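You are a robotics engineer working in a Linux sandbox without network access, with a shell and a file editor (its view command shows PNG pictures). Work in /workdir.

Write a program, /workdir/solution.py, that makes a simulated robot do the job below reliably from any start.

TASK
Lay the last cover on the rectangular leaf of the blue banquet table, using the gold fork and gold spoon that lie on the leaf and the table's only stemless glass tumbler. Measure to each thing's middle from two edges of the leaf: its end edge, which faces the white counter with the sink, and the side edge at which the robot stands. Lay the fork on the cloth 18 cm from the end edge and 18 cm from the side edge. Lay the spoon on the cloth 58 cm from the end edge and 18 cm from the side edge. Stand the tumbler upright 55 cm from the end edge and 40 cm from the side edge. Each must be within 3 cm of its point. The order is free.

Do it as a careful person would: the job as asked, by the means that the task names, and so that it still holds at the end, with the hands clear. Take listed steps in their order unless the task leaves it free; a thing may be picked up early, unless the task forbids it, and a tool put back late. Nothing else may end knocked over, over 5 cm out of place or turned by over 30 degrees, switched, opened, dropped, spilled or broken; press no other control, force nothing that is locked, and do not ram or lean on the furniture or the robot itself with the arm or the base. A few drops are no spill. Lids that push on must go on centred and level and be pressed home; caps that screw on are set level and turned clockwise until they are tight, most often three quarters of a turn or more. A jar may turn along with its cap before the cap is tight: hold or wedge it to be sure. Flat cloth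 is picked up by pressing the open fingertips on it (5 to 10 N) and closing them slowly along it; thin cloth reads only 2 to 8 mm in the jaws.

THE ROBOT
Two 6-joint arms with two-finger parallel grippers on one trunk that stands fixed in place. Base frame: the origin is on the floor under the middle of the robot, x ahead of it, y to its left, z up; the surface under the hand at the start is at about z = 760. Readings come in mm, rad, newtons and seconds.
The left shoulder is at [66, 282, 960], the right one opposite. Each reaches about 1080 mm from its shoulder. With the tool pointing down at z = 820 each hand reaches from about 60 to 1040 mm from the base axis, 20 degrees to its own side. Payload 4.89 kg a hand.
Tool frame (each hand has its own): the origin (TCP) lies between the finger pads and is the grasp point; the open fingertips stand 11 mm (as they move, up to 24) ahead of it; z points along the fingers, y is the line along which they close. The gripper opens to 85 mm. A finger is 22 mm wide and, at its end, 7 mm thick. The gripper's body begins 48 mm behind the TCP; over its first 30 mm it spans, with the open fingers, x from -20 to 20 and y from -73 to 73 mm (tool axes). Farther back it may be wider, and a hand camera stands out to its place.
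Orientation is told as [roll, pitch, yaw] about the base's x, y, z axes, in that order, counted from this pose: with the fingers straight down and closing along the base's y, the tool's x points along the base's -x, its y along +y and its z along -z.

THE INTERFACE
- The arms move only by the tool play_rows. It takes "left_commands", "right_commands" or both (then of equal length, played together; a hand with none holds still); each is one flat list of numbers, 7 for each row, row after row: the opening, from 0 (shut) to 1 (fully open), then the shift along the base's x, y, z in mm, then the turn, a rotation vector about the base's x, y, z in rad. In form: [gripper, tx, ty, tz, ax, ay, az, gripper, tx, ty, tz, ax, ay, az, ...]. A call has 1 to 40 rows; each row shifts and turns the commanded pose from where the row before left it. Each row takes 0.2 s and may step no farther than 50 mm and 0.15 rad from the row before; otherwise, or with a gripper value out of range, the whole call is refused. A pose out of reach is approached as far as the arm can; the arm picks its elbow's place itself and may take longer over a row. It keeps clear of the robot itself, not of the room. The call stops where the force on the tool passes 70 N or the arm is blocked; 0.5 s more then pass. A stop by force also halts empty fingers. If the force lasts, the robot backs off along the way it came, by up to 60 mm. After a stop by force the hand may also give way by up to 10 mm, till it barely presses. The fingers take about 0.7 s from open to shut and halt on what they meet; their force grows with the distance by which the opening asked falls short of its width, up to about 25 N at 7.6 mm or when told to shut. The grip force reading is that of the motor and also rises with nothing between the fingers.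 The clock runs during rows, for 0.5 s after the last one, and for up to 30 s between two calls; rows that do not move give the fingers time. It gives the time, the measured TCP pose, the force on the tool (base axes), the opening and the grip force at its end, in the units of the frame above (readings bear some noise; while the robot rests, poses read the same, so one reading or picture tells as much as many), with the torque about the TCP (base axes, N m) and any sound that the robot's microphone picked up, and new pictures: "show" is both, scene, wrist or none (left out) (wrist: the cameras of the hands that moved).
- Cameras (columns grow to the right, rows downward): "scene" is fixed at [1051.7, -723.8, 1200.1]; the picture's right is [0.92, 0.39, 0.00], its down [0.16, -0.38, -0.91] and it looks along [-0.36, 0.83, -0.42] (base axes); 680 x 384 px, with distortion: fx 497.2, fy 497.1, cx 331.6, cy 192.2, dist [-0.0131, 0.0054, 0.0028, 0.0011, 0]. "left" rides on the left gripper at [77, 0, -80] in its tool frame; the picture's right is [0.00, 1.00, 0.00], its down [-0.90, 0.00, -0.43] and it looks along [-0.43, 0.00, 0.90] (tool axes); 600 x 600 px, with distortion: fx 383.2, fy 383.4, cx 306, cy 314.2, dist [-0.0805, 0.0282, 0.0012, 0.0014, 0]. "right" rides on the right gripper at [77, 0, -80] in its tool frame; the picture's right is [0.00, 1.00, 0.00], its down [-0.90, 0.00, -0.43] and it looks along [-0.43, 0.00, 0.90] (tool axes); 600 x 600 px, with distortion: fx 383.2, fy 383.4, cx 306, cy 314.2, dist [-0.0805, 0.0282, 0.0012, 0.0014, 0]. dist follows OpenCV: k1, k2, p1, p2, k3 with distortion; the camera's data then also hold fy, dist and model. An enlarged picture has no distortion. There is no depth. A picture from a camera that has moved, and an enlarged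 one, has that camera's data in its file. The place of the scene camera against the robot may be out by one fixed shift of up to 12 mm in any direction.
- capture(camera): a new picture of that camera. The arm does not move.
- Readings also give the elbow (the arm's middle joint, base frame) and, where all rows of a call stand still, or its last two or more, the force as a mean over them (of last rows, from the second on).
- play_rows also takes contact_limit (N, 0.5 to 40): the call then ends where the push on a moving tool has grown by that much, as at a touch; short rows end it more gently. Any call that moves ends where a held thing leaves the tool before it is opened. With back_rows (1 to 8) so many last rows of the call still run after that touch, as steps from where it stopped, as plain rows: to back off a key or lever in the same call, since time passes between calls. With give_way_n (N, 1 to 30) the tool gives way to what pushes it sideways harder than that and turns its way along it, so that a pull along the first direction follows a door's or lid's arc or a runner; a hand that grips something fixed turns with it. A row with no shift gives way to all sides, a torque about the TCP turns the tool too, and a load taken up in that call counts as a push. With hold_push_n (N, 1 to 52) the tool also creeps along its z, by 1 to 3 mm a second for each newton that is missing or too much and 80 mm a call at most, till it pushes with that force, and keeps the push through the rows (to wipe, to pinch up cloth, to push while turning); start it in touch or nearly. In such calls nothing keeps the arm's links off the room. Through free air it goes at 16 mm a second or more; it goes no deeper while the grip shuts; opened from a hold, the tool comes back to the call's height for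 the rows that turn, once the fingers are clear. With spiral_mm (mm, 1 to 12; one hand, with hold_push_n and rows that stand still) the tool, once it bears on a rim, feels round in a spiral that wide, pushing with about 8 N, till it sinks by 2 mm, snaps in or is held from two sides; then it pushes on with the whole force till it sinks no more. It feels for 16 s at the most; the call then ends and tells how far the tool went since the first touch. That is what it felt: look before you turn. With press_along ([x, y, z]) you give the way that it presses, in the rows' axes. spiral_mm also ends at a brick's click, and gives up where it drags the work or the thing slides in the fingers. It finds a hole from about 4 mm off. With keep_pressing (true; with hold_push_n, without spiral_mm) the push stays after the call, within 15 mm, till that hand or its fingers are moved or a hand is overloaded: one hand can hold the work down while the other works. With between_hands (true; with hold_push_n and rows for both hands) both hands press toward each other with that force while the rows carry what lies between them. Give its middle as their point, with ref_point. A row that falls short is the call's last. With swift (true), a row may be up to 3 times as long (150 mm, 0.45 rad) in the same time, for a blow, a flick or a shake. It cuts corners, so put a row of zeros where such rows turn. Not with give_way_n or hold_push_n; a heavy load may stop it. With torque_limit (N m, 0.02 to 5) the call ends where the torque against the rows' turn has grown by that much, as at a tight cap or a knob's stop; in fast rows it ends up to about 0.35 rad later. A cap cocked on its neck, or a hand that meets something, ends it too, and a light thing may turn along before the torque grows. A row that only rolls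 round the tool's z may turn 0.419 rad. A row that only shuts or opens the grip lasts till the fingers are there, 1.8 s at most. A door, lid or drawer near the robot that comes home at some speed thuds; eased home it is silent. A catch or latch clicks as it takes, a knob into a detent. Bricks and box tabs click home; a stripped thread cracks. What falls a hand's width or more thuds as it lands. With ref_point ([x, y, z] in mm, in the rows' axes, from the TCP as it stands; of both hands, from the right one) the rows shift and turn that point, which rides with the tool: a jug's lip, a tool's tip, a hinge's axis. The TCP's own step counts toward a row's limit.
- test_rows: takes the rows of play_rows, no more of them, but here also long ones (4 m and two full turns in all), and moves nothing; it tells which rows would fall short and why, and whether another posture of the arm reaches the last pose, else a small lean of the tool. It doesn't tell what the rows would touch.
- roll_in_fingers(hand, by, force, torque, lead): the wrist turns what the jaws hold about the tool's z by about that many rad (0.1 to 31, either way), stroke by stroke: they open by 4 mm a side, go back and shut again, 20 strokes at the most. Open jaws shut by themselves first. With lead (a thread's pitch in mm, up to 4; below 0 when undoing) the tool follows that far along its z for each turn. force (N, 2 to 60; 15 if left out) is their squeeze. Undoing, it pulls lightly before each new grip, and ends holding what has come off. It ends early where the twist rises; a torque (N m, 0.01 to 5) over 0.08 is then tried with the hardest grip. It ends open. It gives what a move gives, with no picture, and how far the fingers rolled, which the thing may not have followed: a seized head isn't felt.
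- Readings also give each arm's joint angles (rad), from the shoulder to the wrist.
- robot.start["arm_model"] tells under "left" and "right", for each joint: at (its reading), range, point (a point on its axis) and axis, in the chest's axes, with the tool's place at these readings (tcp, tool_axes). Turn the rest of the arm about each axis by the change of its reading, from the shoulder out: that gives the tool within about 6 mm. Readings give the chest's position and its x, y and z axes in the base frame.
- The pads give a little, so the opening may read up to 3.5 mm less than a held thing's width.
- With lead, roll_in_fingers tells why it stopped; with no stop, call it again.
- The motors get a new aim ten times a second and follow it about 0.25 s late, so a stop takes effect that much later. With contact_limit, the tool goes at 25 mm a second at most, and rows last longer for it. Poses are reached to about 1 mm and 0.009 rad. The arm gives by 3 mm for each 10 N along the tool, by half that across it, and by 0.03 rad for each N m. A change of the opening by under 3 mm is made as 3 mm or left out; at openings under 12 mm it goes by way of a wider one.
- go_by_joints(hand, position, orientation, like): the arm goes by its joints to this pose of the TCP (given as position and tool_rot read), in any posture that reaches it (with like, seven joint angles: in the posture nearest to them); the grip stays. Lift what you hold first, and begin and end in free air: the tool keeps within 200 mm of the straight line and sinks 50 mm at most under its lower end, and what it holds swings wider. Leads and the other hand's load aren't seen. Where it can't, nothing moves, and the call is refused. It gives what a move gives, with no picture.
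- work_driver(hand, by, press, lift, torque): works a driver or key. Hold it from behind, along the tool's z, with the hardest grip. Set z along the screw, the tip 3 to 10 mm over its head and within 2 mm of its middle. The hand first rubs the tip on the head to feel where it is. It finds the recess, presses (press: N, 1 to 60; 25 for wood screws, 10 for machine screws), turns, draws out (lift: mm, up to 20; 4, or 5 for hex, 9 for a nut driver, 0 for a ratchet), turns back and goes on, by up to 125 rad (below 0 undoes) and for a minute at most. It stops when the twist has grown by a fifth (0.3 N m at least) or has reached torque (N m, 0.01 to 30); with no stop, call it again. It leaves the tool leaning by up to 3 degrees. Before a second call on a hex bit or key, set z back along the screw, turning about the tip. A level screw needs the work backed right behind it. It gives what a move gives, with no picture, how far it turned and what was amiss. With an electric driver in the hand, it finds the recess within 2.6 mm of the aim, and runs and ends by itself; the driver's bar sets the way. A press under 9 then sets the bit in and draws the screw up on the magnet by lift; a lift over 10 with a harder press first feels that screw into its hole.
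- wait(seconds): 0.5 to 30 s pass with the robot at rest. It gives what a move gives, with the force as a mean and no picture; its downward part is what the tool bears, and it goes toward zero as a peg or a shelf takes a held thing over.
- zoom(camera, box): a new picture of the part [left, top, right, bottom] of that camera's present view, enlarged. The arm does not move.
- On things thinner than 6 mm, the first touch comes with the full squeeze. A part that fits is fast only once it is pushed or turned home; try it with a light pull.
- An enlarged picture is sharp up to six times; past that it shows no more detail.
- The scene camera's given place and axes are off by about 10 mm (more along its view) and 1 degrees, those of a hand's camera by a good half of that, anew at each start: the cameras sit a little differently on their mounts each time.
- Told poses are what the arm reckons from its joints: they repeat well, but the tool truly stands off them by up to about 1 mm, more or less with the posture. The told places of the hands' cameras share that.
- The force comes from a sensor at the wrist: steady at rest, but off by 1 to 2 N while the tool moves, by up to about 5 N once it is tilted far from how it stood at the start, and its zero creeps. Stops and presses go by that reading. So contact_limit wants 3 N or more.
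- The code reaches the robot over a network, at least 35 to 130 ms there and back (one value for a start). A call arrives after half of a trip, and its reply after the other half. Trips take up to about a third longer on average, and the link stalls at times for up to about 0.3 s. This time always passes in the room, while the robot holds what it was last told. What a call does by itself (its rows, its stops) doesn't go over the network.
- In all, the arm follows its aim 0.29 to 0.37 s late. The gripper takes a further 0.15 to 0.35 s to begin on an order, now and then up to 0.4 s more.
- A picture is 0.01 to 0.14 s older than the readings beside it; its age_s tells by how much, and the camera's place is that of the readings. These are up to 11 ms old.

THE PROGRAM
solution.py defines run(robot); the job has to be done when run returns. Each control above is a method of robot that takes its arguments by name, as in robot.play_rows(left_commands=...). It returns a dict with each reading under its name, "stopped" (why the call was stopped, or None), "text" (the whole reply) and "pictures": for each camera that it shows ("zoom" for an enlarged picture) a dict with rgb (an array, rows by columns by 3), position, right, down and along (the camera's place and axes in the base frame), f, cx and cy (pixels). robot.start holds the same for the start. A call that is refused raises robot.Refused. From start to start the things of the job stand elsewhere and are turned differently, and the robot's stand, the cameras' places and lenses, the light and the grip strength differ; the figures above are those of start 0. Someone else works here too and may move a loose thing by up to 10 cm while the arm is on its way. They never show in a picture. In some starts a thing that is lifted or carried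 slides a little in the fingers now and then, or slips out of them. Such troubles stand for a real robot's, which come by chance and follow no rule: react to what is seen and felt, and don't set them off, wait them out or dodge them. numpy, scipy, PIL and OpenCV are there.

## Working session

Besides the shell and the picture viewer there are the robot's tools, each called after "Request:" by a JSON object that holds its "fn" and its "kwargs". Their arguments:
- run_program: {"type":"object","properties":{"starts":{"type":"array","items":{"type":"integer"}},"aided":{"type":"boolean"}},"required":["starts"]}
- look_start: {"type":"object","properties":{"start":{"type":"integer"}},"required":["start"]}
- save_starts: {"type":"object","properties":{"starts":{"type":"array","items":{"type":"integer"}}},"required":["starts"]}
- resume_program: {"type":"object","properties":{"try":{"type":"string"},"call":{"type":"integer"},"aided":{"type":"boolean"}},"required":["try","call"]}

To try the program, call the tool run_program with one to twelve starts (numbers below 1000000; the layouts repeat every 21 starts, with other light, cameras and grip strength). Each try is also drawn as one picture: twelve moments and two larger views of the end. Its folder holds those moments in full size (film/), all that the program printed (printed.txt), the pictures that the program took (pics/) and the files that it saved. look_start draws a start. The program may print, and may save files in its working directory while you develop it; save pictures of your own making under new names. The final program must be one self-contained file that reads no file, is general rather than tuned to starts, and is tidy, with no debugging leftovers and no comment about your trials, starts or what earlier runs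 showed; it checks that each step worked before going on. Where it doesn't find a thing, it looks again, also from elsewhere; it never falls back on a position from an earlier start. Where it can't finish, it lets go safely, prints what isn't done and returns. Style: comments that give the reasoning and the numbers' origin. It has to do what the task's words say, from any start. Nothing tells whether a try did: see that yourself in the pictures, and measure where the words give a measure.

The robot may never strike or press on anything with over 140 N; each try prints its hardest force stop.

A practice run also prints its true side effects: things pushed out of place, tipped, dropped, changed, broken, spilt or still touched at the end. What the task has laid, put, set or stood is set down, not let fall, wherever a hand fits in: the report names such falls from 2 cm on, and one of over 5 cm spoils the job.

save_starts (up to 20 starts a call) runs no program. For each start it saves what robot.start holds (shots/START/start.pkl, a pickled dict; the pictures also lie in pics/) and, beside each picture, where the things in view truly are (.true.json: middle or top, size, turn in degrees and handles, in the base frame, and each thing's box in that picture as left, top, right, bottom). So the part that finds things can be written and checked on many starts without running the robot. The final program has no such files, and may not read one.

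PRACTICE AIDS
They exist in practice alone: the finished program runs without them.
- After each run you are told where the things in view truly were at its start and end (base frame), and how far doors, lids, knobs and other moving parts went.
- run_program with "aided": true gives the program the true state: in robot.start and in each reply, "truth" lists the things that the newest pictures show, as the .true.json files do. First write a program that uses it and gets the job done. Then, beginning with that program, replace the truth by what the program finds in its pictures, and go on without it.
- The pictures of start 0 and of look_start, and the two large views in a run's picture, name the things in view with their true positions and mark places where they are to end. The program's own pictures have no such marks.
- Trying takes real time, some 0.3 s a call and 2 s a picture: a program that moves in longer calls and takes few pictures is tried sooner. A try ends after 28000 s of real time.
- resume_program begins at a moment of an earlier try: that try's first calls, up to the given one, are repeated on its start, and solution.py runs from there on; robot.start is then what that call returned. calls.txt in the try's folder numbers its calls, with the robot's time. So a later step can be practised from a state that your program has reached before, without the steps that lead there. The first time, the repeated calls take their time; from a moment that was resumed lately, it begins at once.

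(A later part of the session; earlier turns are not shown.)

```bash
cd /workdir && cat src/i_job*
```

```text
# ======================================================================================
# The job
# ======================================================================================

def log(*a): print(*a, file=open("log.txt", "a"))  # DEBUG
def carry(move):
    """Grip the thing, carry it just over the cloth and set it down.

    It never goes higher than it must, so a slip from the fingers does no harm.
    """
    hand, grip, kind = move.hand, move.grip, move.thing.kind

    def check_hold(when):
        log("   ", when, hand.read("opening"), hand.read("wrist_force"))  # DEBUG
        if not grip.holds[0] < hand.read("opening") < grip.holds[1]:
            raise Setback(f"the jaws read {hand.read('opening'):.1f} mm {when} the {kind}")

    hand.grip(grip.shut_to)
    try:
        check_hold("on closing round")
        hand.move(raised(move.pick, grip.lift), speed=FEEL_SPEED)
        check_hold("after lifting")
        hand.move(*[raised(pose, grip.lift) for pose in move.route], speed=CARRY_SPEED)
        check_hold("after carrying")
    finally:
        # Whatever is still held goes down to the height it came from before the jaws open,
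        # or to a touch if it has slid.  3 N is the least that the wrist tells from noise.
        if hand.read("opening") > grip.holds[0] and hand.pose[2] > move.pick[2] + 1:
            hand.feel(np.r_[hand.pose[:2], move.pick[2], hand.pose[3:]], 3.0)
        hand.grip(grip.open_to)


def drag(move):
    """Draw the piece along with the fingertips, and ease off it."""
    hand, end = move.hand, move.route[-1]
    # A piece slides at well under 1 N, so 8 N means that something else is in the way.
    short = hand.feel(end, 8.0)
    hand.move(hand.pose + 0.2 * (move.pick - end), speed=CARRY_SPEED)
    if short > 10:
        raise Setback(f"the {move.thing.kind} met something while it was drawn nearer")


class Job:
    def __init__(self, robot):
        self.hands = [Hand(robot, "left"), Hand(robot, "right")]
        self.leaf = None
        self.things = {}  # by kind, as last seen

    # ---- Looking ----

    def look_with(self, hand, pose):
        """The view from a pose; the other hand gets out of the way first."""
        for other in self.hands:
            if other is not hand:
                other.rest()
        return look_from({hand: pose})

    def look_at(self, xy):
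        hand = min(self.hands, key=lambda hand: distance(xy, hand.base))
        return self.look_with(hand, wide_look(hand, xy))

    def near_part(self, xy):
        """Whether points are on the near part of the table, and at most just out of reach.

        That leaves out the gold candlesticks, and a snuffer beside the mill that is much like
        a spoon.  Fingertips reach 1070 mm on the cloth, and a piece's middle is 100 mm from
        its end.
        """
        place = self.leaf.measure(xy)
        nearest = np.minimum(*(np.linalg.norm(xy - hand.base[:2], axis=-1) for hand in self.hands))
        return ((place.min(-1) > -MOST_MOVED) & (place[..., 1] < FREE_PART[1] - TUMBLER_RADIUS)
                & (nearest < 1170))

    def on_leaf(self, xy):
        """The same, and no farther off the leaf than a thing is moved: not on the gold plate."""
        return self.near_part(xy) & (self.leaf.measure(xy)[..., 0] < LEAF_LENGTH + MOST_MOVED)

    def spot(self, views, middle, radius, wanted=None):
        """Note the things that the views show round a point; returns whether wanted is one."""
        grid = Grid(middle - radius, middle + radius, 1.5)
        found = find_cutlery(views, grid, self.on_leaf)
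        tumbler = find_tumbler(views, grid, self.near_part)
        if tumbler:
            found["tumbler"] = tumbler
        log("  saw", {k: (self.leaf.measure(t.xy).round(1).tolist(), round(np.degrees(wrap(t.angle - self.leaf.angle))), round(float(t.score), 2)) for k, t in found.items()})  # DEBUG
        noted = []
        for kind, thing in found.items():
            # A find much farther off than a thing is ever moved is something else.  Other things
            # than the wanted one lie at the picture's border, where errors reach 10 mm, so
            # their places are changed only if they have clearly moved.
            least, most = 0 if kind == wanted else 10, 1.6 * MOST_MOVED
            if kind not in self.things or least <= distance(self.things[kind].xy, thing.xy) < most:
                self.things[kind] = thing
                noted.append(kind)
        return wanted in noted

    def survey(self):
        """Find the leaf and what lies on it."""
        for hand in self.hands:
            hand.view()  # sets the mount
        views = []
        for shift in SURVEY_SHIFTS:
            for stations in SURVEY:
                views += look_from({hand: shifted(np.array([x, y, z, 0, 0, deg(pitch)]), shift)
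                                    for hand, (x, y, z, pitch) in zip(self.hands, stations)})
            self.leaf = find_leaf(views)
            if self.leaf:
                break
        else:
            raise Setback("the leaf's corner was not found")
        log("leaf", self.leaf.corner.round(1), np.degrees(self.leaf.angle).round(2))  # DEBUG
        # Now that it is known roughly, look at each edge from over the cloth beside it.
        for point in ((150, 250), (430, 130)):
            views += self.look_at(self.leaf.point(*point))
        self.leaf = find_leaf(views) or self.leaf
        log("leaf", self.leaf.corner.round(1), np.degrees(self.leaf.angle).round(2))  # DEBUG
        self.spot(views, self.leaf.point(600, 330), 680)  # the whole of the free part

    def search(self, kind, last_seen=None):
        """Look for a thing where it was last, then all over the leaf."""
        self.things.pop(kind, None)
        places = [self.leaf.point(*point) for point in SEARCH]
        if last_seen is not None:
            places = [last_seen] + sorted(places, key=lambda xy: distance(xy, last_seen))
        if not any(self.spot(self.look_at(xy), xy, 400, kind) for xy in places):
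            print(f"The {kind} is nowhere to be seen.")

    def inspect(self):
        """Measure each thing once more from above."""
        for kind in list(self.things):
            self.search(kind, self.things[kind].xy)

    def look_closely(self, hand, thing, pose):
        """Measure a thing from just over a grip's pose; returns whether it showed there."""
        if self.spot(self.look_with(hand, close_look(thing, pose)), thing.xy, 260, thing.kind):
            return True
        self.search(thing.kind, thing.xy)
        return False

    # ---- Deciding ----

    def goal(self, kind):
        """As in any cover, the cutlery lies square to the side edge, its handles toward it."""
        return Thing(kind, self.leaf.point(*GOALS[kind]), self.leaf.angle + np.pi / 2)

    def miss(self, kind):
        return distance(self.things[kind].xy, self.goal(kind).xy)

    def is_laid(self, kind):
        if kind not in self.things:
            return False
        askew = abs(np.sin(self.things[kind].angle - self.goal(kind).angle)) > np.sin(ACCEPTED_TURN)
        return self.miss(kind) < ACCEPTED_MISS and (kind == "tumbler" or not askew)

    def pending(self):
        return [kind for kind in GOALS if not self.is_laid(kind)]

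    def one_hand_takes(self, thing, place):
        """Whether one hand can both grip a thing and set it down; the tumbler takes any pitch."""
        return thing.kind == "tumbler" or any(cutlery_grips(self.hands, thing, place))

    def moves_aside(self, thing, others):
        """Moves to spots that are in nothing's way, the nearest first."""
        if not self.one_hand_takes(thing, thing):
            return
        taken = others + [self.goal(other.kind) for other in others]
        for xy in sorted(self.leaf.spots(), key=lambda xy: distance(xy, thing.xy)):
            aside = Thing(thing.kind, xy, thing.angle)
            if (all(aside.gap(other) > 1.5 * FINGER_ROOM for other in taken)
                    and self.one_hand_takes(aside, self.goal(thing.kind))):
                move = plan_carry(self.hands, self.leaf, thing, aside, others)
                if move:
                    yield move

    def move_for(self, thing, others):
        """A move that takes a thing to its point, or to where one hand can do that; or None."""
        goal = self.goal(thing.kind)
        if self.one_hand_takes(thing, goal):
            return plan_carry(self.hands, self.leaf, thing, goal, others)
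        return next(self.moves_aside(thing, others), None) or plan_drag(self.hands, thing, others)

    def besides(self, *things):
        return [other for other in self.things.values() if other not in things]

    def next_move(self):
        """The move to make now, or None.

        The tumbler comes last, so that no hand has to work beside it once it stands.
        """
        todo = [self.things[kind] for kind in self.pending() if kind in self.things]
        for thing in todo:
            move = self.move_for(thing, self.besides(thing))
            if move:
                return move
        # All are blocked, so one thing is put aside to where it lets another go.
        for thing in todo:
            for blocker in self.besides(thing):
                rest = self.besides(thing, blocker)
                if self.move_for(thing, rest):
                    for move in self.moves_aside(blocker, self.besides(blocker)):
                        if self.move_for(thing, [move.thing_at(move.route[-1]), *rest]):
                            return move
        return None

    # ---- Doing ----

    def make(self, move):
        """Make a move, unless a close look shows that it has to be planned afresh."""
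        hand, kind, grip = move.hand, move.thing.kind, move.grip
        log(kind, hand.side, "hook" if grip is HOOK else "rake" if grip is RAKE else "", np.r_[move.pick[:3], np.degrees(move.pick[3:])].round().tolist(), len(move.route), round(hand.reading["time"]))  # DEBUG
        if not self.look_closely(hand, move.thing, move.pick):
            return
        seen = self.things[kind]
        shift, turn = seen.xy - move.thing.xy, wrap(seen.angle - move.thing.angle)
        move = Move(hand, seen, grip, move.pick + [*shift, 0, turn, 0, 0], move.route)
        as_planned = np.hypot(*shift) < LAST_CORRECTION and abs(turn) < deg(5)
        if not (as_planned and move.is_clear(self.besides(seen))):
            return

        hand.opening = grip.open_to
        hand.move(last_look(grip, move.pick), speed=FREE_SPEED / 2, settle=1, show="wrist")
        try:
            if not still_there(hand.view(), seen):
                raise Setback(f"the {kind} no longer shows under the fingers")
            # 4 N is just over the wrist's noise, and too little to harm the tumbler's rim.
            short = hand.feel(move.pick, 4.0)
            if short > 3:
                raise Setback(f"the fingers met something {short:.0f} mm over the {kind}'s grip")
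            if grip in (RAKE, HOOK):
                drag(move)
            else:
                carry(move)
        except Setback as setback:
            print(f"Trying again: {setback}.")
            log("   !!", setback)  # DEBUG
        # Straight up off the thing, then see where it has come to lie.
        end = hand.pose
        self.things.pop(kind)
        hand.move(raised(end, grip.approach + 10), speed=CARRY_SPEED)
        self.look_closely(hand, move.thing_at(end), end)

    def step(self):
        """Do the next thing; returns True once a fresh look shows the whole cover laid."""
        if self.leaf is None:
            self.survey()
        for kind in GOALS:
            if kind not in self.things:
                self.search(kind)
        move = self.next_move()
        if move:
            self.make(move)
            return False
        # With nothing left to do, or nothing that can be done, check what that rests on.
        stuck = self.pending()
        self.inspect()
        if stuck and self.pending():
            raise Setback(f"there is no safe move for the {' or the '.join(stuck)}")
        return not self.pending()

    def report(self):
        for kind in GOALS:
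            if kind not in self.things:
                print(f"Not done: the {kind} was not found.")
            elif self.miss(kind) > TOLERANCE:
                print(f"Not done: the {kind} is {self.miss(kind):.0f} mm from its point.")


def run(robot):
    job = Job(robot)
    setbacks = 0
    for _ in range(MAX_STEPS):
        try:
            if job.step():
                break
        except (Setback, robot.Refused) as setback:
            print(f"Setback: {setback}.")
            log("!!!!", setback)  # DEBUG
            setbacks += 1
            if setbacks == MAX_SETBACKS:
                break
    # No step ends with a thing in the jaws, so the hands can go straight up and away.
    for hand in job.hands:
        try:
            hand.rest()
        except (Setback, robot.Refused) as setback:
            print(f"Not done: the {hand.side} hand is not at rest: {setback}.")
    job.report()
```

View /workdir/runs/019_start4216/pics/061_right.png

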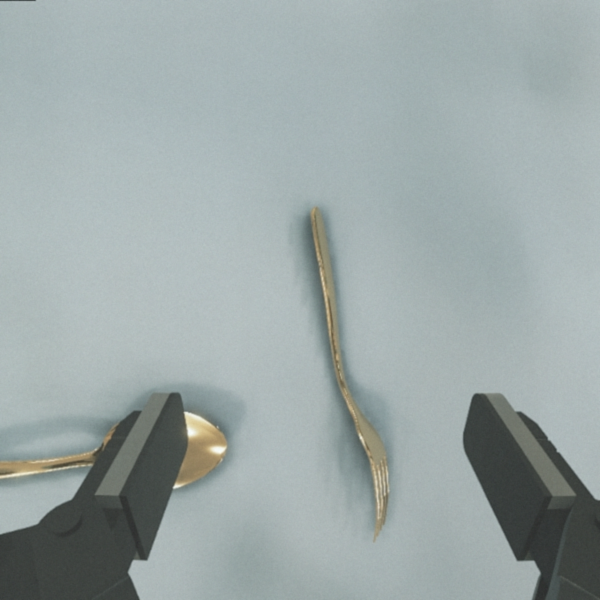

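```bash
cd /workdir && cat src/h_plan.py && ls runs/019_start4216 runs/019_start4216/pics | head -80 && cat runs/019_start4216/printed.txt
```

```text
# ======================================================================================
# Planning a move
# ======================================================================================

class Grip:
    """How one kind of thing is held.

    holds is the range of openings that show it in the jaws, approach the height from which the
    fingers feel their way down, and lift the height at which it is carried: over the cloth's
    creases, and under the 20 mm from which a slip would be a fall.
    """

    def __init__(self, open_to, shut_to, holds, approach, lift):
        self.open_to, self.shut_to, self.holds = open_to, shut_to, holds
        self.approach, self.lift = approach, lift


# Cutlery is taken by its neck, which is at its middle and reads 8 to 12 mm in the jaws.  An
# opening of 26 mm leaves 7 mm a side for errors, and still fits in beside another piece.
CUTLERY_GRIP = Grip(open_to=26.0, shut_to=0.0, holds=(3.0, 17.0), approach=25.0, lift=15.0)
# The tumbler's belly is wider than the jaws, so it is taken 15 mm under its rim, where it
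# measures 79 mm.  Asking for 68 mm gives the full squeeze and no more travel than that needs.
TUMBLER_GRIP = Grip(open_to=MAX_OPENING, shut_to=68.0, holds=(73.0, 84.0), approach=35.0, lift=12.0)
# Two fingers apart, behind a piece's neck, draw it along without turning it.
RAKE = Grip(open_to=34.0, shut_to=None, holds=None, approach=25.0, lift=0.0)
# Shut fingers let it turn, but they can come at it aslant, which reaches farther.
HOOK = Grip(open_to=0.0, shut_to=None, holds=None, approach=25.0, lift=0.0)


class Move:
    """One hand takes one thing at pick, and goes with it through the poses of route."""

    def __init__(self, hand, thing, grip, pick, route):
        self.hand, self.thing, self.grip, self.pick, self.route = hand, thing, grip, pick, route

    def thing_at(self, pose):
        """Where the thing is when the hand that holds it is at this pose."""
        turn = pose[3] - self.pick[3]
        x, y = self.thing.xy - self.pick[:2]
        return Thing(self.thing.kind, pose[:2] + x * heading(turn) + y * left_of(heading(turn)),
                     self.thing.angle + turn)

    def is_clear(self, others):
        """Whether hand and thing keep off the others from the grip to the release."""
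        if not others:
            return True
        poses = self.hand.path(self.pick, self.route, 100.0)  # one pose every 20 mm
        # 15 mm allow for a piece that turns in the jaws; a thing that lies tight against
        # another only has to come no nearer.
        gap = min(15.0, min(self.thing.gap(other) for other in others) - 1)
        return (all(self.thing_at(pose).gap(other) > gap for pose in poses for other in others)
                and all(keeps_off(self.hand, self.grip, pose, others)
                        for pose in [self.pick, *poses]))


def keeps_off(hand, grip, pose, things):
    """Whether the hand at a pose stays 2 mm, the error of a close look, off the things.

    Fingers, body and camera are taken as balls (x, y, z, radius in the tool frame) that cover
    the stated sizes.  The wrist's housings stand out 70 mm from its bends.
    """
    if not things:
        return True
    y, tip = grip.open_to / 2 + PAD_THICKNESS / 2, tip_length(grip.open_to)
    finger = [(x, y, tip - 3, 4) for x in (-8, 0, 8)] + [(0, y + 10, -15, 22), (0, 50, -60, 33)]
    body = [(0, 0, -80, 50), (0, 0, -140, 55), (82, 0, -90, 22)]
    balls = np.array(finger + [(x, -y, z, r) for x, y, z, r in finger] + body)
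    centres = np.r_[pose[:3] + balls[:, :3] @ tool_axes(pose).T, hand.joints(pose)[2]][:, None]
    radii = np.r_[balls[:, 3], 70, 70, 70][:, None]
    discs = np.concatenate([thing.discs() for thing in things])
    beside = np.linalg.norm(centres[..., :2] - discs[:, :2], axis=2) - discs[:, 3]
    above = centres[..., 2] - discs[:, 2]
    return (np.hypot(np.maximum(beside, 0), np.maximum(above, 0)) - radii).min() > 2


def viewing_pose(point, turn, away, off_fingers):
    """The pose that has a point so far from its camera, at an angle to the fingers' direction."""
    pose = np.r_[point, turn]
    sight = CAMERA_AT + away * np.array([-np.sin(off_fingers), 0, np.cos(off_fingers)])
    return shifted(pose, -tool_axes(pose) @ sight)


def close_look(thing, pose):
    """A pose over a grip's, and turned like it, from which the whole thing shows.

    At 210 mm and 22 degrees a piece lies between the picture's top and the fingers.  A hand
    that is pitched far forward goes higher, so that it looks down by 40 degrees at least.
    The open fingers stay over the tumbler's height, wherever that stands.
    """
    point = at_height(thing.xy, RIM_Z if thing.kind == "tumbler" else CUTLERY_Z)
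    pose = viewing_pose(point, pose[3:], 210.0, min(deg(22), deg(50) - pose[5]))
    return raised(pose, max(RIM_Z + 15 - pose[2] - tip_corners(pose, MAX_OPENING)[:, 2].min(), 0))


def wide_look(hand, xy):
    """A pose from which the cloth shows for 200 mm round a point; pitched if that is far.

    That takes a height of 420 mm, with the point in the middle of what the fingers leave free.
    """
    for pitch in deg(np.arange(0, 36, 5)):
        pose = viewing_pose(at_height(xy, TABLE_Z), (hand.outlook(xy), 0, pitch),
                            420 / np.cos(pitch + deg(13)), deg(13))
        if hand.reaches(pose):
            break
    return pose


def within_reach(hand, grip, pose):
    return hand.reaches(pose) and hand.reaches(raised(pose, grip.approach))


def last_look(grip, pose):
    """The pose from which the hand feels its way down: its camera is still 60 mm over the grip."""
    return raised(pose, max(grip.approach, 60 - (tool_axes(pose) @ CAMERA_AT)[2]))


def neck_pose(piece, along, turn, lean, pitch):
    """The jaws round a piece, so far from its middle, their lowest corner just over the cloth."""
    places, _, heights = PROFILES[piece.kind]
    neck = piece.placed(np.array([[along, 0, np.interp(along, places, heights) - 2]]))[0]
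    pose = np.r_[neck, piece.angle + turn, lean, pitch]
    fingers = tool_axes(pose)[:, 2]
    too_low = TABLE_Z + TIP_GAP - neck[2] - tip_corners(pose, CUTLERY_GRIP.open_to)[:, 2].min()
    return shifted(pose, fingers * too_low / fingers[2])


def cutlery_grips(hands, piece, goal):
    """Hand, pick and place for a piece, the most upright first.

    Tilting the fingers outward adds reach.  Both ends get the same tilt, so the piece stays
    level.  A lean lifts one fingertip, which past 12 degrees has little pad under the neck.
    Grips off the middle are for a piece that lies tight beside the other; it is lower there,
    so they have no lean.
    """
    def cost(option):
        """Tilt in rad, a lean counting double; a half turn and a long reach only break ties."""
        hand, along, turn, lean, pitch = option
        far = max(distance(end.xy, hand.base) for end in (piece, goal))
        return abs(along) / 30 + 2 * abs(lean) + abs(pitch) + turn / 20 + far / 2000

    holds = [(0, lean) for lean in deg(np.arange(-12, 13, 3))] + [(-25, 0), (-50, 0)]
    options = [(hand, along, turn, lean, pitch) for hand in hands for along, lean in holds
               for turn in (0, np.pi) for pitch in deg(np.arange(-30, 31, 5))]
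    for hand, *shape in sorted(options, key=cost):
        pick = neck_pose(piece, *shape)
        if within_reach(hand, CUTLERY_GRIP, pick):
            place = neck_pose(goal, *shape)
            if within_reach(hand, CUTLERY_GRIP, place):
                yield hand, pick, place


def tumbler_grips(hands, leaf, tumbler, goal):
    """Hand, pick and place for the tumbler, the best first.

    Pitched forward, the wrist comes lower than the tall things that stand round the free part
    of the table.  So the hand is swung about the tumbler to keep the wrist off that border,
    and pitched further where that buys room to swing.
    """
    def cost(hand, pose):
        """150 mm of missing room weigh like one rad of pitch; height is half as good as room."""
        bends = hand.joints(pose)[2]
        room = (FREE_PART - leaf.measure(bends[:, :2])).min(1) + (bends[:, 2] - TALL_Z) / 2
        return max(WRIST_ROOM - room.min(), 0) / 150 + 0.1 * abs(pose[3] - hand.outlook(pose))

    options = []
    for hand, pitch in itertools.product(hands, deg(np.arange(20, 66, 5))):
        ends = []
        for end in (tumbler, goal):
            poses = [np.array([*end.xy, RIM_Z, hand.outlook(end.xy) + swing, 0, pitch])
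                     for swing in deg(np.arange(-50, 51, 5))]
            ends.append(min((pose for pose in poses if within_reach(hand, TUMBLER_GRIP, pose)),
                            key=lambda pose: cost(hand, pose), default=None))
        if all(end is not None for end in ends):
            options.append((pitch + cost(hand, ends[0]), hand, *ends))
    return [option[1:] for option in sorted(options, key=lambda option: option[0])]


def plan_carry(hands, leaf, thing, goal, others):
    """A move that carries a thing to a goal, round the others and not over them; or None."""
    if any(goal.gap(other) < FINGER_ROOM for other in others):
        return None
    if thing.kind == "tumbler":
        grip, grips = TUMBLER_GRIP, tumbler_grips(hands, leaf, thing, goal)
    else:
        grip, grips = CUTLERY_GRIP, cutlery_grips(hands, thing, goal)
    grips = ((hand, *ends) for hand, *ends in grips
             if all(keeps_off(hand, grip, end, others) for end in ends))
    spots = sorted(leaf.spots(), key=lambda xy: distance(xy, thing.xy) + distance(xy, goal.xy))
    for hand, pick, place in itertools.islice(grips, 3):
        # Straight, else by way of one spot, with the turn made after it or before it.
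        detours = [[np.r_[xy, end[2:]], place] for xy in spots for end in (pick, place)]
        for route in [[place], *detours]:
            move = Move(hand, thing, grip, pick, route)
            if all(map(hand.reaches, route)) and move.is_clear(others):
                return move
    return None


def drag_pose(piece, grip, along, across, yaw, pitch):
    """The fingertips on the cloth just beyond a piece, which is to be drawn against across."""
    places, half_widths, heights = PROFILES[piece.kind]
    # The fingers slope back over the piece; 5 mm more allow for the error of its place.
    beyond = (np.interp(along, places, half_widths) + 5
              + np.interp(along, places, heights) * np.tan(pitch))
    pose = np.array([*piece.xy + along * heading(piece.angle), TABLE_Z + TIP_GAP, yaw, 0, pitch])
    corners = tip_corners(pose, grip.open_to)
    lowest = corners[np.argsort(corners[:, 2])[:2]]
    beyond += np.ptp(lowest[:, :2] @ across) / 2
    return shifted(pose, at_height(beyond * across, 0) - lowest.mean(0))


def plan_drag(hands, piece, others):
    """A move that draws a piece nearer, where it is too far to grip; or None.

    Fingers that are pitched forward reach 100 mm farther than those that can grip it.  Past
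    50 degrees the camera would come down on the cloth.  If the middle is out of reach even
    so, the nearer end is drawn in.  The stroke is shortened where something is in its way.
    """
    holds = [(RAKE, 0)] + [(HOOK, along) for along in (0, -30, 25, -60, 60, -80, 80, -90, 90)]
    pitches = deg(np.arange(25, 51, 2.5))
    for stroke, (grip, along), pitch, hand in itertools.product((70, 40), holds, pitches, hands):
        outlook = hand.outlook(piece.xy + along * heading(piece.angle))
        across = left_of(heading(piece.angle))
        across = across * np.sign(across @ heading(outlook))
        slant = 0 if grip is RAKE else np.clip(wrap(outlook - bearing(across)), -deg(45), deg(45))
        pose = drag_pose(piece, grip, along, across, bearing(across) + slant, pitch)
        move = Move(hand, piece, grip, pose, [shifted(pose, at_height(-stroke * across, 0))])
        if hand.reaches(pose) and move.is_clear(others):
            return move
    return None
runs/019_start4216:
calls.txt
film
film.png
pics
printed.txt
solution.py

runs/019_start4216/pics:
000_left.json
000_left.png
000_right.json
000_right.png
000_scene.json
000_scene.png
001_left.json
001_left.png
001_right.json
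001_right.png
002_left.json
002_left.png
002_right.json
002_right.png
004_left.json
004_left.png
004_right.json
004_right.png
005_left.json
005_left.png
005_right.json
005_right.png
008_left.json
008_left.png
009_left.json
009_left.png
012_right.json
012_right.png
013_right.json
013_right.png
020_right.json
020_right.png
023_left.json
023_left.png
024_left.json
024_left.png
033_left.json
033_left.png
035_left.json
035_left.png
037_left.json
037_left.png
047_left.json
047_left.png
050_right.json
050_right.png
052_right.json
052_right.png
061_right.json
061_right.png
064_left.json
064_left.png
067_right.json
067_right.png
068_right.json
068_right.png
071_left.json
071_left.png
072_left.json
072_left.png
075_right.json
075_right.png
076_right.json
076_right.png
079_left.json
079_left.png
081_right.json
081_right.png
082_right.json
082_right.png
084_right.json
Trying again: the left hand was stopped: stopped in row 5 (left hand): the held thing left the tool; the commanded pose is now the measured one.
Trying again: the right hand was stopped: stopped in row 9 (right hand): the held thing left the tool; the commanded pose is now the measured one.
The fork is nowhere to be seen.
The fork is nowhere to be seen.
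The fork is nowhere to be seen.
Setback: there is no safe move for the fork.
The fork is nowhere to be seen.
Setback: there is no safe move for the fork.
The fork is nowhere to be seen.
Setback: there is no safe move for the fork.
Not done: the fork was not found.
```

```bash
cd /workdir && cat runs/019_start4216/calls.txt | cut -c1-220 | head -80; cat off.py; cat t13.py; cat lib.py
```

```text
1 2.9 s play_rows
2 5.2 s play_rows
3 7.2 s play_rows
4 9.2 s play_rows
5 12.9 s play_rows
6 14.6 s play_rows
7 17.2 s play_rows
8 30.1 s play_rows
9 34.6 s play_rows
10 37.0 s play_rows
11 39.1 s play_rows
12 41.7 s play_rows
13 42.8 s play_rows
14 44.3 s play_rows
15 45.9 s play_rows
16 51.0 s play_rows
17 55.7 s play_rows
18 58.0 s play_rows
19 60.2 s play_rows
20 61.9 s play_rows
21 63.4 s play_rows
22 65.0 s play_rows
23 66.7 s play_rows
24 68.2 s play_rows
25 70.4 s play_rows
26 76.7 s play_rows
27 79.5 s play_rows
28 81.7 s play_rows
29 83.4 s play_rows
30 84.9 s play_rows
31 90.5 s play_rows
32 92.0 s play_rows
33 93.5 s play_rows
34 95.1 s play_rows
35 96.6 s play_rows
36 101.6 s play_rows
37 106.1 s play_rows
38 108.5 s play_rows
39 110.6 s play_rows
40 112.1 s play_rows
41 113.7 s play_rows
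42 115.9 s play_rows
43 117.6 s play_rows
44 119.1 s play_rows
45 121.3 s play_rows
46 126.2 s play_rows
47 129.5 s play_rows
48 133.4 s play_rows
49 136.7 s play_rows
50 139.7 s play_rows
51 143.1 s play_rows
52 146.2 s play_rows
53 149.2 s play_rows
54 152.1 s play_rows
55 154.8 s play_rows
56 157.3 s play_rows
57 160.8 s play_rows
58 163.1 s play_rows
59 166.1 s play_rows
60 169.0 s play_rows
61 172.2 s play_rows
62 174.7 s play_rows
63 177.8 s play_rows
64 181.8 s play_rows
65 184.9 s play_rows
66 188.9 s play_rows
67 193.0 s play_rows
68 195.4 s play_rows
69 197.9 s play_rows
70 199.7 s play_rows
71 201.2 s play_rows
72 206.7 s play_rows
73 208.2 s play_rows
74 209.8 s play_rows
75 211.5 s play_rows
76 213.0 s play_rows
77 217.6 s play_rows
78 220.0 s play_rows
79 222.9 s play_rows
80 225.9 s play_rows
import glob,time,numpy as np,cv2,pickle,os
import solution as S
from lib import load,truth,loadpic
from kin import leaf as trueleaf
from scipy.spatial.transform import Rotation as Rot
NOM=np.array([[0,1,0],[-.9027,0,-.4302],[-.4302,0,.9027]]).T
class FakeHand:
    def __init__(s,p,mount,opening=85.):
        c=S.Camera.told(p);s.R=c.axes@NOM.T;s.p=c.position-s.R@[77,0,-80.8];s.mount=mount;s.o=opening
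    def read(s,n): return s.p if n=='position' else s.o
    def measured_axes(s): return s.R
def mounts(d):
    M={}
    for h in('left','right'):
        p=loadpic(f'{d}/pics/000_{h}.png');f=FakeHand(p,None)
        M[h]=S.fit_mount(S.Camera.told(p).in_frame(f.p,f.R))
    return M
def view(f,M,opening=85.):
    p=loadpic(f);v=S.View(FakeHand(p,M['left' if 'left' in f else 'right'],opening),p);v.name=f.split('/')[-1];return v
def views(d):
    M=mounts(d);return [view(f,M) for f in sorted(glob.glob(f'{d}/pics/*.png')) if 'scene' not in f]
np.set_printoptions(precision=1,suppress=True,linewidth=200)
# offline: every saved view alone, all candidates with a score over 0.4 that are not the real pieces
from t9 import *
import re,sys
src=open('solution.py').read().replace('if piece.score > 0.6:','ALL.append(piece)\n            if piece.score > 0.6:')
S.ALL=[];exec(compile(src[src.index('def find_cutlery'):src.index('def rim_plan')],'x','exec'),S.__dict__)
for d in sorted(glob.glob('runs/01[0126]_*'))[int(sys.argv[1])::2]:
    s=int(d.split('start')[1]);st,J=setup(s%21);M=mounts(d);odd=[];T=[]
    for f in sorted(glob.glob(d+'/pics/*.png')):
        if 'scene' in f: continue
        v=view(f,M);c=v.camera
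        if c.position[2]<1080: continue
        mid=c.position[:2]+c.axes[:2,2]*(c.position[2]-760)/-c.axes[2,2];g=S.Grid(mid-400,mid+400,1.5);S.ALL.clear()
        S.find_cutlery([v],g,J.on_leaf);t=S.find_tumbler([v],g,J.near_part)
        odd+=[(v.name[:5],p.kind[0],J.leaf.measure(p.xy).round().tolist(),round(float(p.score),2)) for p in S.ALL if .4<p.score<.72]
        if t and min(S.distance(t.xy,x.xy) for x in (J.things['tumbler'],J.goal('tumbler')))>10: T.append((v.name[:5],J.leaf.measure(t.xy).round().tolist(),round(t.score,2)))
    print(s,odd,T,flush=True)
import pickle,cv2,numpy as np,json
def load(s): return pickle.load(open(f'shots/{s}/start.pkl','rb'))
def truth(s):
    T={}
    for c in ('scene','left','right'):
        for t in json.load(open(f'shots/{s}/pics/000_{c}.true.json'))['things']: T[t['name']]=t
    return T
def project(p,X):
    X=np.asarray(X,float)-np.asarray(p['position'])
    z=X@np.asarray(p['along']);x=X@np.asarray(p['right'])/z;y=X@np.asarray(p['down'])/z
    k1,k2,p1,p2,k3=p.get('dist',[0]*5)
    r2=x*x+y*y;g=1+r2*(k1+r2*(k2+r2*k3))
    u=x*g+2*p1*x*y+p2*(r2+2*x*x);v=y*g+p1*(r2+2*y*y)+2*p2*x*y
    bad=(z<=1)|(r2>2.5)
    return np.stack([np.where(bad,-1e4,p['f']*u+p['cx']),np.where(bad,-1e4,p.get('fy',p['f'])*v+p['cy'])],-1)
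def ortho(p,x0,x1,y0,y1,z=760,res=1.):
    # rows: x growing downward; columns: y growing to the right
    xs=np.arange(x0,x1,res);ys=np.arange(y0,y1,res)
    X,Y=np.meshgrid(xs,ys,indexing='ij')
    uv=project(p,np.stack([X,Y,np.full_like(X,z)],-1)).astype(np.float32)
    return cv2.remap(p['rgb'],uv[...,0],uv[...,1],cv2.INTER_LINEAR)
def loadpic(path):
    p=json.load(open(path[:-4]+'.json'));p['rgb']=np.ascontiguousarray(cv2.imread(path)[...,::-1])
    for k in('position','right','down','along'):p[k]=np.array(p[k])
    return p
```

View /workdir/runs/019_start4216/pics/067_right.png

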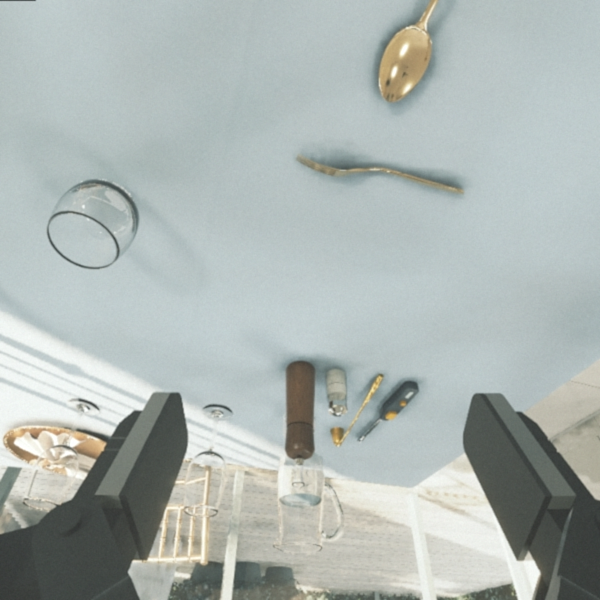

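```bash
cd /workdir && cat runs/019_start4216/pics/052_right.json; echo; cat runs/019_start4216/pics/061_right.json; echo; cat src/z_probe.py; ls runs/019_start4216/film; cat mont.py; ls runs | tail -30
```

```text
{"position": [908.6, -66.4, 921.7], "right": [0.9754, -0.0786, 0.2061], "down": [-0.0641, -0.995, -0.076], "along": [0.2111, 0.0609, -0.9756], "f": 383.2, "cx": 306.0, "cy": 314.2, "fy": 383.4, "dist": [-0.0805, 0.0282, 0.0012, 0.0014, 0], "model": "radial", "age_s": 0.045}
{"position": [886.5, -9.3, 990.1], "right": [0.9755, -0.0802, 0.2052], "down": [-0.0671, -0.9953, -0.0698], "along": [0.2098, 0.0543, -0.9762], "f": 383.2, "cx": 306.0, "cy": 314.2, "fy": 383.4, "dist": [-0.0805, 0.0282, 0.0012, 0.0014, 0], "model": "radial", "age_s": 0.048}


def run(robot):
    h = Hand(robot, "left")
    h.opening = 0.0
    for pitch in (45, 52, 60, 70):
        p = np.array([950, 130, 780, deg(-15), 0, deg(pitch)])
        p[2] = TABLE_Z + 1 - tip_corners(p, 0)[:, 2].min()
        play({h: h.way_to(raised(p, 70))})
        left = h.feel(p, 3.0)
        play({h: []}, 1, "scene")
        print(pitch, "tip z", round(p[2], 1), "left", round(left, 1), h.read("position"), h.read("wrist_force"), h.read("torque"), h.reading["stopped"])
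        h.move(raised(p, 80))
    h.move(raised(h.pose, 200))
00_0s.png
01_30s.png
02_51s.png
03_70s.png
04_90s.png
05_112s.png
06_143s.png
07_172s.png
08_207s.png
09_246s.png
10_293s.png
11_331s.png
import pickle,cv2,numpy as np,sys
def load(s): return pickle.load(open(f'shots/{s}/start.pkl','rb'))
if __name__=='__main__':
  for g in range(5):
    rows=[]
    for s in range(g*4,g*4+4):
        d=load(s);P=d['pictures']
        a=P['scene']['rgb'];ims=[a]+[cv2.resize(P[c]['rgb'],(384,384),interpolation=cv2.INTER_AREA) for c in('right','left')]
        im=np.ascontiguousarray(np.hstack(ims));cv2.putText(im,str(s),(5,25),0,1,(255,0,0),2);rows.append(im)
    cv2.imwrite(f'tmp/m{g}.png',np.vstack(rows)[...,::-1])
017_start163
017_start167
017_start169
017_start170
017_start175
017_start184
018_start4200
018_start4201
018_start4202
018_start4203
018_start4204
018_start4205
018_start4206
018_start4207
018_start4208
018_start4209
018_start4210
018_start4211
019_start4212
019_start4213
019_start4214
019_start4215
019_start4216
019_start4217
019_start4218
019_start4219
019_start4220
019_start73501
019_start73502
019_start73507
```

View /workdir/runs/019_start4216/pics/052_right.png

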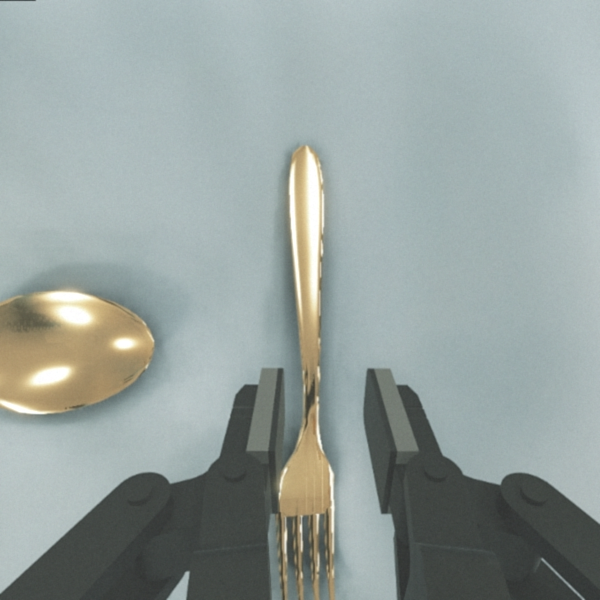

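```bash
cd /workdir && cat > solution.py <<'E'
def run(robot):
    s = robot.start
    print(s.get("text", "")[:1200])
    print([k for k in s])
    robot.capture(camera="right")
    robot.capture(camera="scene")
E
```

```text
(no output)
```

Request:
{"fn": "resume_program", "kwargs": {"try": "019_start4216", "call": 41}}

```text
start 4216: the program ran to its end; ended at 114 s after 2 calls; force stops 0; side effects: fork is still touched; picture: runs/020_start4216/film.png
truly, at the start (base frame, mm): dinner fork middle [970.0, -89.0, 767.0], turned -90.0 degrees; square table leaf top [1200.0, 160.0, 760.0], turned -90.0 degrees; soup spoon middle [884.0, 23.0, 768.0], turned -90.0 degrees; water glass middle [1093.0, -330.0, 802.0], turned 59.0 degrees; napkin ring middle [630.0, -456.0, 801.0], turned 79.0 degrees; napkin middle [506.0, -422.0, 769.0], its own corners [[611.0, -553.0, 773.0], [646.0, -360.0, 772.0], [393.0, -322.0, 665.0], [373.0, -440.0, 686.0]], 39% lying open; charger plate middle [582.0, -447.0, 769.0], turned -90.0 degrees
truly, at the end (base frame, mm): dinner fork middle [930.0, -85.0, 782.0], turned -85.0 degrees; square table leaf top [1200.0, 160.0, 760.0], turned -90.0 degrees; soup spoon middle [778.0, -64.0, 768.0], turned 0.0 degrees; water glass middle [1093.0, -330.0, 802.0], turned 59.0 degrees; pepper mill middle [1342.0, 0.0, 850.0], turned -90.0 degrees
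time: 113.7
left_position: [500.0, 450.0, 1101.0]
left_tool_rot: [0.002, 0.0, 0.003]
left_wrist_force: [0.1, -0.3, 0.6]
left_torque: [0.02, 0.02, -0.01]
left_opening: 85.3
left_grip_force: 0.0
left_joint angles: [-0.377, -0.166, 0.0, 1.829, 1.665, 1.573, -0.372]
left_elbow: [-3.2, 388.1, 1379.1]
right_position: [929.4, -95.3, 805.1]
right_tool_rot: [0.237, 0.511, -1.532]
right_wrist_force: [-0.2, 0.8, -0.8]
right_torque: [-0.07, -0.03, -0.06]
right_opening: 3.6
right_grip_force: 33.6
right_joint angles: [0.089, 1.114, 0.0, 0.895, 2.306, 1.091, 1.758]
right_elbow: [439.1, -379.0, 1147.0]
right joints allow a turn about the tool's z of: [1.222, -4.712]
chest position: [-0.0, 0.1, 960.0]
chest axes: [[1.0, 0.0, 0.0], [0.0, 1.0, 0.0], [0.0, 0.0, 1.0]]
['stopped', 'text', 'time', 'left_position', 'left_tool_rot', 'left_wrist_force', 'left_torque', 'left_opening', 'left_grip_force', 'left_joint angles', 'left_elbow', 'right_position', 'right_tool_rot', 'right_wrist_force', 'right_torque', 'right_opening', 'right_grip_force', 'right_joint angles', 'right_elbow', "right joints allow a turn about the tool's z of", 'chest position', 'chest axes', 'pictures', 'arm_model']
```

```bash
cd /workdir && ls runs/020_start4216/pics | tail; 
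```

```text
058_right.json
058_right.png
059_scene.json
059_scene.png
```

Request:
{"fn": "resume_program", "kwargs": {"try": "019_start4216", "call": 40}}

```text
start 4216: the program ran to its end; ended at 112 s after 2 calls; force stops 0; side effects: fork is still touched; picture: runs/021_start4216/film.png
truly, at the start (base frame, mm): dinner fork middle [970.0, -89.0, 767.0], turned -90.0 degrees; square table leaf top [1200.0, 160.0, 760.0], turned -90.0 degrees; soup spoon middle [884.0, 23.0, 768.0], turned -90.0 degrees; water glass middle [1093.0, -330.0, 802.0], turned 59.0 degrees; napkin ring middle [630.0, -456.0, 801.0], turned 79.0 degrees; napkin middle [506.0, -422.0, 769.0], its own corners [[611.0, -553.0, 773.0], [646.0, -360.0, 772.0], [393.0, -322.0, 665.0], [373.0, -440.0, 686.0]], 39% lying open; charger plate middle [582.0, -447.0, 769.0], turned -90.0 degrees
truly, at the end (base frame, mm): dinner fork middle [933.0, -83.0, 768.0], turned -90.0 degrees; square table leaf top [1200.0, 160.0, 760.0], turned -90.0 degrees; soup spoon middle [778.0, -64.0, 768.0], turned 0.0 degrees; water glass middle [1093.0, -330.0, 802.0], turned 59.0 degrees; pepper mill middle [1342.0, 0.0, 850.0], turned -90.0 degrees
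time: 112.1
left_position: [499.9, 450.0, 1101.1]
left_tool_rot: [0.002, 0.0, 0.003]
left_wrist_force: [0.2, -0.1, 0.5]
left_mean force: [0.17, -0.16, 0.5]
left_torque: [0.0, 0.04, 0.0]
left_opening: 85.3
left_grip_force: 0.1
left_joint angles: [-0.377, -0.166, 0.0, 1.829, 1.665, 1.573, -0.372]
left_elbow: [-3.0, 388.1, 1378.9]
right_position: [929.4, -95.4, 792.0]
right_tool_rot: [0.241, 0.511, -1.531]
right_wrist_force: [0.6, 0.5, 3.2]
right_mean force: [0.56, 0.45, 2.2]
right_torque: [-0.08, -0.07, -0.06]
right_opening: 8.6
right_grip_force: 37.6
right_joint angles: [0.089, 1.131, 0.0, 0.899, 2.33, 1.089, 1.758]
right_elbow: [442.1, -378.9, 1141.1]
right joints allow a turn about the tool's z of: [1.222, -4.712]
chest position: [-0.1, 0.1, 960.0]
chest axes: [[1.0, 0.0, 0.0001], [0.0, 1.0, 0.0], [-0.0001, 0.0, 1.0]]
['stopped', 'text', 'time', 'left_position', 'left_tool_rot', 'left_wrist_force', 'left_mean force', 'left_torque', 'left_opening', 'left_grip_force', 'left_joint angles', 'left_elbow', 'right_position', 'right_tool_rot', 'right_wrist_force', 'right_mean force', 'right_torque', 'right_opening', 'right_grip_force', 'right_joint angles', 'right_elbow', "right joints allow a turn about the tool's z of", 'chest position', 'chest axes', 'pictures', 'arm_model']
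```

```bash
cd /workdir && ls runs/021_start4216/pics; python3 -c "
import cv2,glob,numpy as np
a=cv2.imread(glob.glob('runs/021_start4216/pics/*right.png')[-1]);b=cv2.imread('runs/020_start4216/pics/058_right.png')
cv2.imwrite('tmp/ab.png',np.hstack([a,b]))"; grep -h "closing\|after lifting\|after carrying\|left \|right " runs/01[0-7]_*/log.txt | head -150
```

```text
057_right.json
057_right.png
058_scene.json
058_scene.png
spoon left  [886.0, 55.0, 787.0, 270.0, 0.0, 0.0] 1 18
    on closing round 11.5 [0.6, -0.3, -0.2]
    after lifting 11.5 [0.0, -0.4, -1.8]
    after carrying 11.5 [0.3, -0.1, -1.2]
fork left hook [1008.0, 12.0, 788.0, 360.0, 0.0, 38.0] 1 47
fork left hook [1047.0, 222.0, 789.0, 360.0, 0.0, 25.0] 1 17
fork left  [968.0, 222.0, 789.0, 269.0, 3.0, 5.0] 1 40
    on closing round 8.8 [-0.1, -0.2, 0.2]
    after lifting 8.8 [0.0, 0.0, -1.2]
    after carrying 8.8 [0.5, -0.1, -0.8]
spoon right  [789.0, 32.0, 787.0, 270.0, 0.0, 0.0] 1 13
    on closing round 11.6 [0.3, -0.3, 0.8]
    after lifting 11.6 [-0.4, -0.6, -0.5]
    after carrying 11.6 [0.8, -0.2, -1.0]
tumbler right  [953.0, -521.0, 844.0, -56.0, 0.0, 25.0] 1 96
    on closing round 78.4 [-2.5, -0.4, 2.5]
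    after lifting 78.4 [-0.7, -0.6, -1.4]
    after carrying 78.4 [-1.1, -0.4, -1.1]
fork left  [818.0, -61.0, 787.0, 270.0, 0.0, 0.0] 2 18
    on closing round 9.5 [-0.3, 0.2, 0.1]
    after lifting 9.5 [-0.1, -0.1, -1.1]
    after carrying 9.1 [0.2, -0.3, -1.2]
spoon left  [874.0, 72.0, 787.0, 270.0, 0.0, 0.0] 1 54
    on closing round 11.8 [-0.2, -0.1, 1.0]
    after lifting 11.8 [-0.2, 0.0, -1.3]
    after carrying 11.8 [0.3, 0.3, -1.2]
tumbler right  [994.0, -466.0, 844.0, -53.0, 0.0, 35.0] 1 13
    on closing round 77.1 [-0.6, 1.0, 1.5]
    after lifting 77.1 [-1.6, -0.1, -2.3]
    after carrying 77.1 [-1.2, 0.6, -2.7]
fork left  [896.0, 43.0, 788.0, 270.0, 0.0, 5.0] 1 18
    on closing round 0.0 [0.3, 0.9, 0.0]
   !! the jaws read 0.0 mm on closing round the fork
fork left  [915.0, -32.0, 791.0, 268.0, 6.0, 20.0] 1 38
    on closing round 8.1 [-0.1, 1.2, 0.7]
    after lifting 8.1 [-1.1, 1.0, -0.9]
   !! the left hand was stopped: stopped in row 8 (left hand): the held thing left the tool; the commanded pose is now the measured one
fork left  [897.0, 16.0, 788.0, 279.0, 0.0, 10.0] 1 54
    on closing round 9.2 [-0.1, 0.7, 0.2]
    after lifting 9.2 [0.1, 1.5, -0.6]
    after carrying 8.4 [-0.4, 0.5, -0.5]
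spoon right  [601.0, 29.0, 787.0, 270.0, 0.0, 0.0] 1 14
    on closing round 11.5 [0.0, 0.3, 0.5]
    after lifting 11.5 [-0.1, 0.6, -0.7]
   !! the right hand was stopped: stopped in row 21 (right hand): the held thing left the tool; the commanded pose is now the measured one
spoon right  [726.0, -43.0, 787.0, 336.0, 0.0, 0.0] 1 101
    on closing round 11.5 [-0.2, 0.0, 0.6]
   !! the right hand was stopped: stopped in row 4 (right hand): the held thing left the tool; the commanded pose is now the measured one
spoon right  [727.0, -40.0, 787.0, 336.0, 0.0, 0.0] 1 116
    on closing round 11.5 [-0.2, 0.0, 0.3]
    after lifting 11.5 [0.0, 0.3, -0.7]
    after carrying 11.5 [-0.1, 0.1, -0.3]
tumbler right  [888.0, -361.0, 844.0, -16.0, 0.0, 30.0] 1 134
    on closing round 76.7 [-1.5, -0.8, -1.5]
    after lifting 76.7 [-0.8, -0.1, -3.7]
    after carrying 75.3 [-1.4, 1.1, -2.3]
fork left  [828.0, 213.0, 787.0, 270.0, 0.0, 0.0] 1 18
    on closing round 0.0 [0.8, 0.8, 3.6]
   !! the jaws read 0.0 mm on closing round the fork
fork left  [849.0, 132.0, 787.0, 275.0, 0.0, 0.0] 1 38
    on closing round 8.4 [-0.6, 0.0, -0.3]
    after lifting 8.4 [0.0, 0.1, -0.6]
    after carrying 8.4 [-0.2, -0.2, -0.9]
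spoon right  [636.0, 3.0, 787.0, 270.0, 0.0, 0.0] 1 13
    on closing round 11.5 [0.1, 0.6, 1.3]
    after lifting 11.5 [0.3, -0.1, -0.4]
    after carrying 11.5 [-0.3, 0.7, 0.0]
tumbler right  [954.0, -308.0, 844.0, -18.0, 0.0, 35.0] 1 89
    on closing round 77.3 [0.4, -0.7, 0.1]
    after lifting 77.3 [0.4, -0.2, -2.2]
    after carrying 77.3 [0.9, -1.0, -2.0]
spoon left  [769.0, -23.0, 789.0, 0.0, -3.0, -10.0] 2 18
    on closing round 0.0 [-1.2, 0.1, 0.7]
   !! the jaws read 0.0 mm on closing round the spoon
spoon left  [767.0, -22.0, 789.0, 0.0, -3.0, -10.0] 2 47
    on closing round 11.2 [-0.9, 1.2, 2.4]
    after lifting 11.2 [-1.1, 0.7, -0.5]
    after carrying 11.2 [0.2, -0.7, -0.5]
fork right  [709.0, -76.0, 787.0, 0.0, 0.0, 0.0] 1 31
    on closing round 9.2 [-0.5, 0.3, 0.4]
    after lifting 9.2 [-0.3, 0.0, -0.5]
    after carrying 9.2 [-0.2, -0.2, -0.7]
tumbler left  [1120.0, 464.0, 844.0, 12.0, 0.0, 50.0] 1 77
    on closing round 78.4 [2.6, -1.6, 2.0]
    after lifting 78.4 [3.5, -1.7, -1.3]
    after carrying 78.4 [4.2, -2.2, -1.1]
fork left  [969.0, 111.0, 791.0, 270.0, 12.0, 0.0] 1 19
    on closing round 8.7 [0.9, -0.1, 1.1]
    after lifting 8.7 [0.2, -0.2, -0.5]
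    after carrying 8.7 [0.1, -0.3, -0.3]
spoon right  [673.0, 14.0, 787.0, 270.0, 0.0, 0.0] 1 15
    on closing round 11.3 [0.0, 0.8, 0.3]
    after lifting 11.3 [-0.1, -0.9, -1.2]
    after carrying 11.3 [-0.7, 0.2, -0.8]
tumbler right  [991.0, -265.0, 844.0, -1.0, 0.0, 35.0] 1 77
    on closing round 77.7 [0.3, 0.6, -0.2]
    after lifting 77.7 [0.8, 0.0, -3.2]
    after carrying 77.7 [1.0, -0.1, -2.3]
fork left  [835.0, 188.0, 787.0, 270.0, 0.0, 0.0] 1 17
    on closing round 0.0 [0.1, 0.2, 0.5]
   !! the jaws read 0.0 mm on closing round the fork
fork left  [770.0, 146.0, 787.0, 265.0, 0.0, 0.0] 1 38
    on closing round 9.6 [0.1, 0.0, 0.3]
    after lifting 9.6 [-0.1, 0.1, -0.6]
    after carrying 9.6 [0.0, -0.5, -0.6]
spoon right  [628.0, -130.0, 787.0, 270.0, 0.0, 0.0] 1 13
    on closing round 11.6 [0.4, 0.0, 0.2]
    after lifting 11.6 [-0.5, 0.1, -0.8]
    after carrying 11.6 [0.2, 0.0, -1.3]
tumbler right  [911.0, -381.0, 844.0, -27.0, 0.0, 30.0] 1 87
    on closing round 77.2 [0.4, 0.7, 0.7]
    after lifting 77.2 [0.1, 0.0, -3.1]
    after carrying 77.2 [1.1, -1.0, -3.5]
fork left  [783.0, 125.0, 787.0, 270.0, 0.0, 0.0] 1 17
    on closing round 0.0 [0.4, -0.3, -0.2]
   !! the jaws read 0.0 mm on closing round the fork
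fork left  [853.0, 165.0, 787.0, 275.0, 0.0, 0.0] 1 40
    on closing round 9.2 [0.0, -0.7, 0.5]
    after lifting 9.2 [0.3, -0.4, -0.8]
    after carrying 9.2 [0.1, -0.3, -0.1]
spoon right  [694.0, 37.0, 787.0, 270.0, 0.0, 0.0] 1 12
    on closing round 11.5 [0.8, -0.1, -0.2]
    after lifting 11.5 [0.6, -0.2, -0.7]
    after carrying 11.5 [0.3, -0.2, -0.9]
tumbler right  [923.0, -343.0, 844.0, -35.0, 0.0, 35.0] 1 90
    on closing round 78.1 [1.2, 0.6, 1.5]
    after lifting 78.1 [0.9, -0.4, -2.4]
    after carrying 78.1 [0.1, 0.5, -2.8]
fork left  [929.0, 303.0, 787.0, 270.0, 0.0, 0.0] 1 17
    on closing round 9.5 [-0.1, 0.4, 0.3]
    after lifting 9.5 [-0.3, 0.8, -1.1]
   !! the left hand was stopped: stopped in row 17 (left hand): the held thing left the tool; the commanded pose is now the measured one
fork left  [852.0, 343.0, 787.0, 318.0, 0.0, 0.0] 1 44
    on closing round 8.8 [-0.4, 0.3, 0.3]
   !! the left hand was stopped: stopped in row 4 (left hand): the held thing left the tool; the commanded pose is now the measured one
fork left  [854.0, 343.0, 787.0, 318.0, 0.0, 0.0] 1 58
    on closing round 9.2 [-0.6, 0.5, 0.8]
    after lifting 9.2 [-0.5, 0.8, -0.9]
    after carrying 9.2 [0.3, -0.1, 0.2]
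spoon right  [888.0, -40.0, 787.0, 270.0, 0.0, 0.0] 1 13
    on closing round 11.5 [-0.1, 0.1, 0.4]
    after lifting 11.5 [-0.4, 0.0, -1.5]
   !! the right hand was stopped: stopped in row 10 (right hand): the held thing left the tool; the commanded pose is now the measured one
spoon right  [862.0, -34.0, 787.0, 294.0, 0.0, 0.0] 1 100
    on closing round 11.5 [0.3, -0.4, 0.2]
    after lifting 11.5 [0.6, -0.2, -1.0]
   !! the right hand was stopped: stopped in row 18 (right hand): the held thing left the tool; the commanded pose is now the measured one
tumbler right  [1002.0, -458.0, 844.0, -52.0, 0.0, 35.0] 1 118
tumbler right  [931.0, -473.0, 844.0, -54.0, 0.0, 35.0] 1 130
    on closing round 76.9 [-0.7, 0.3, 0.7]
```

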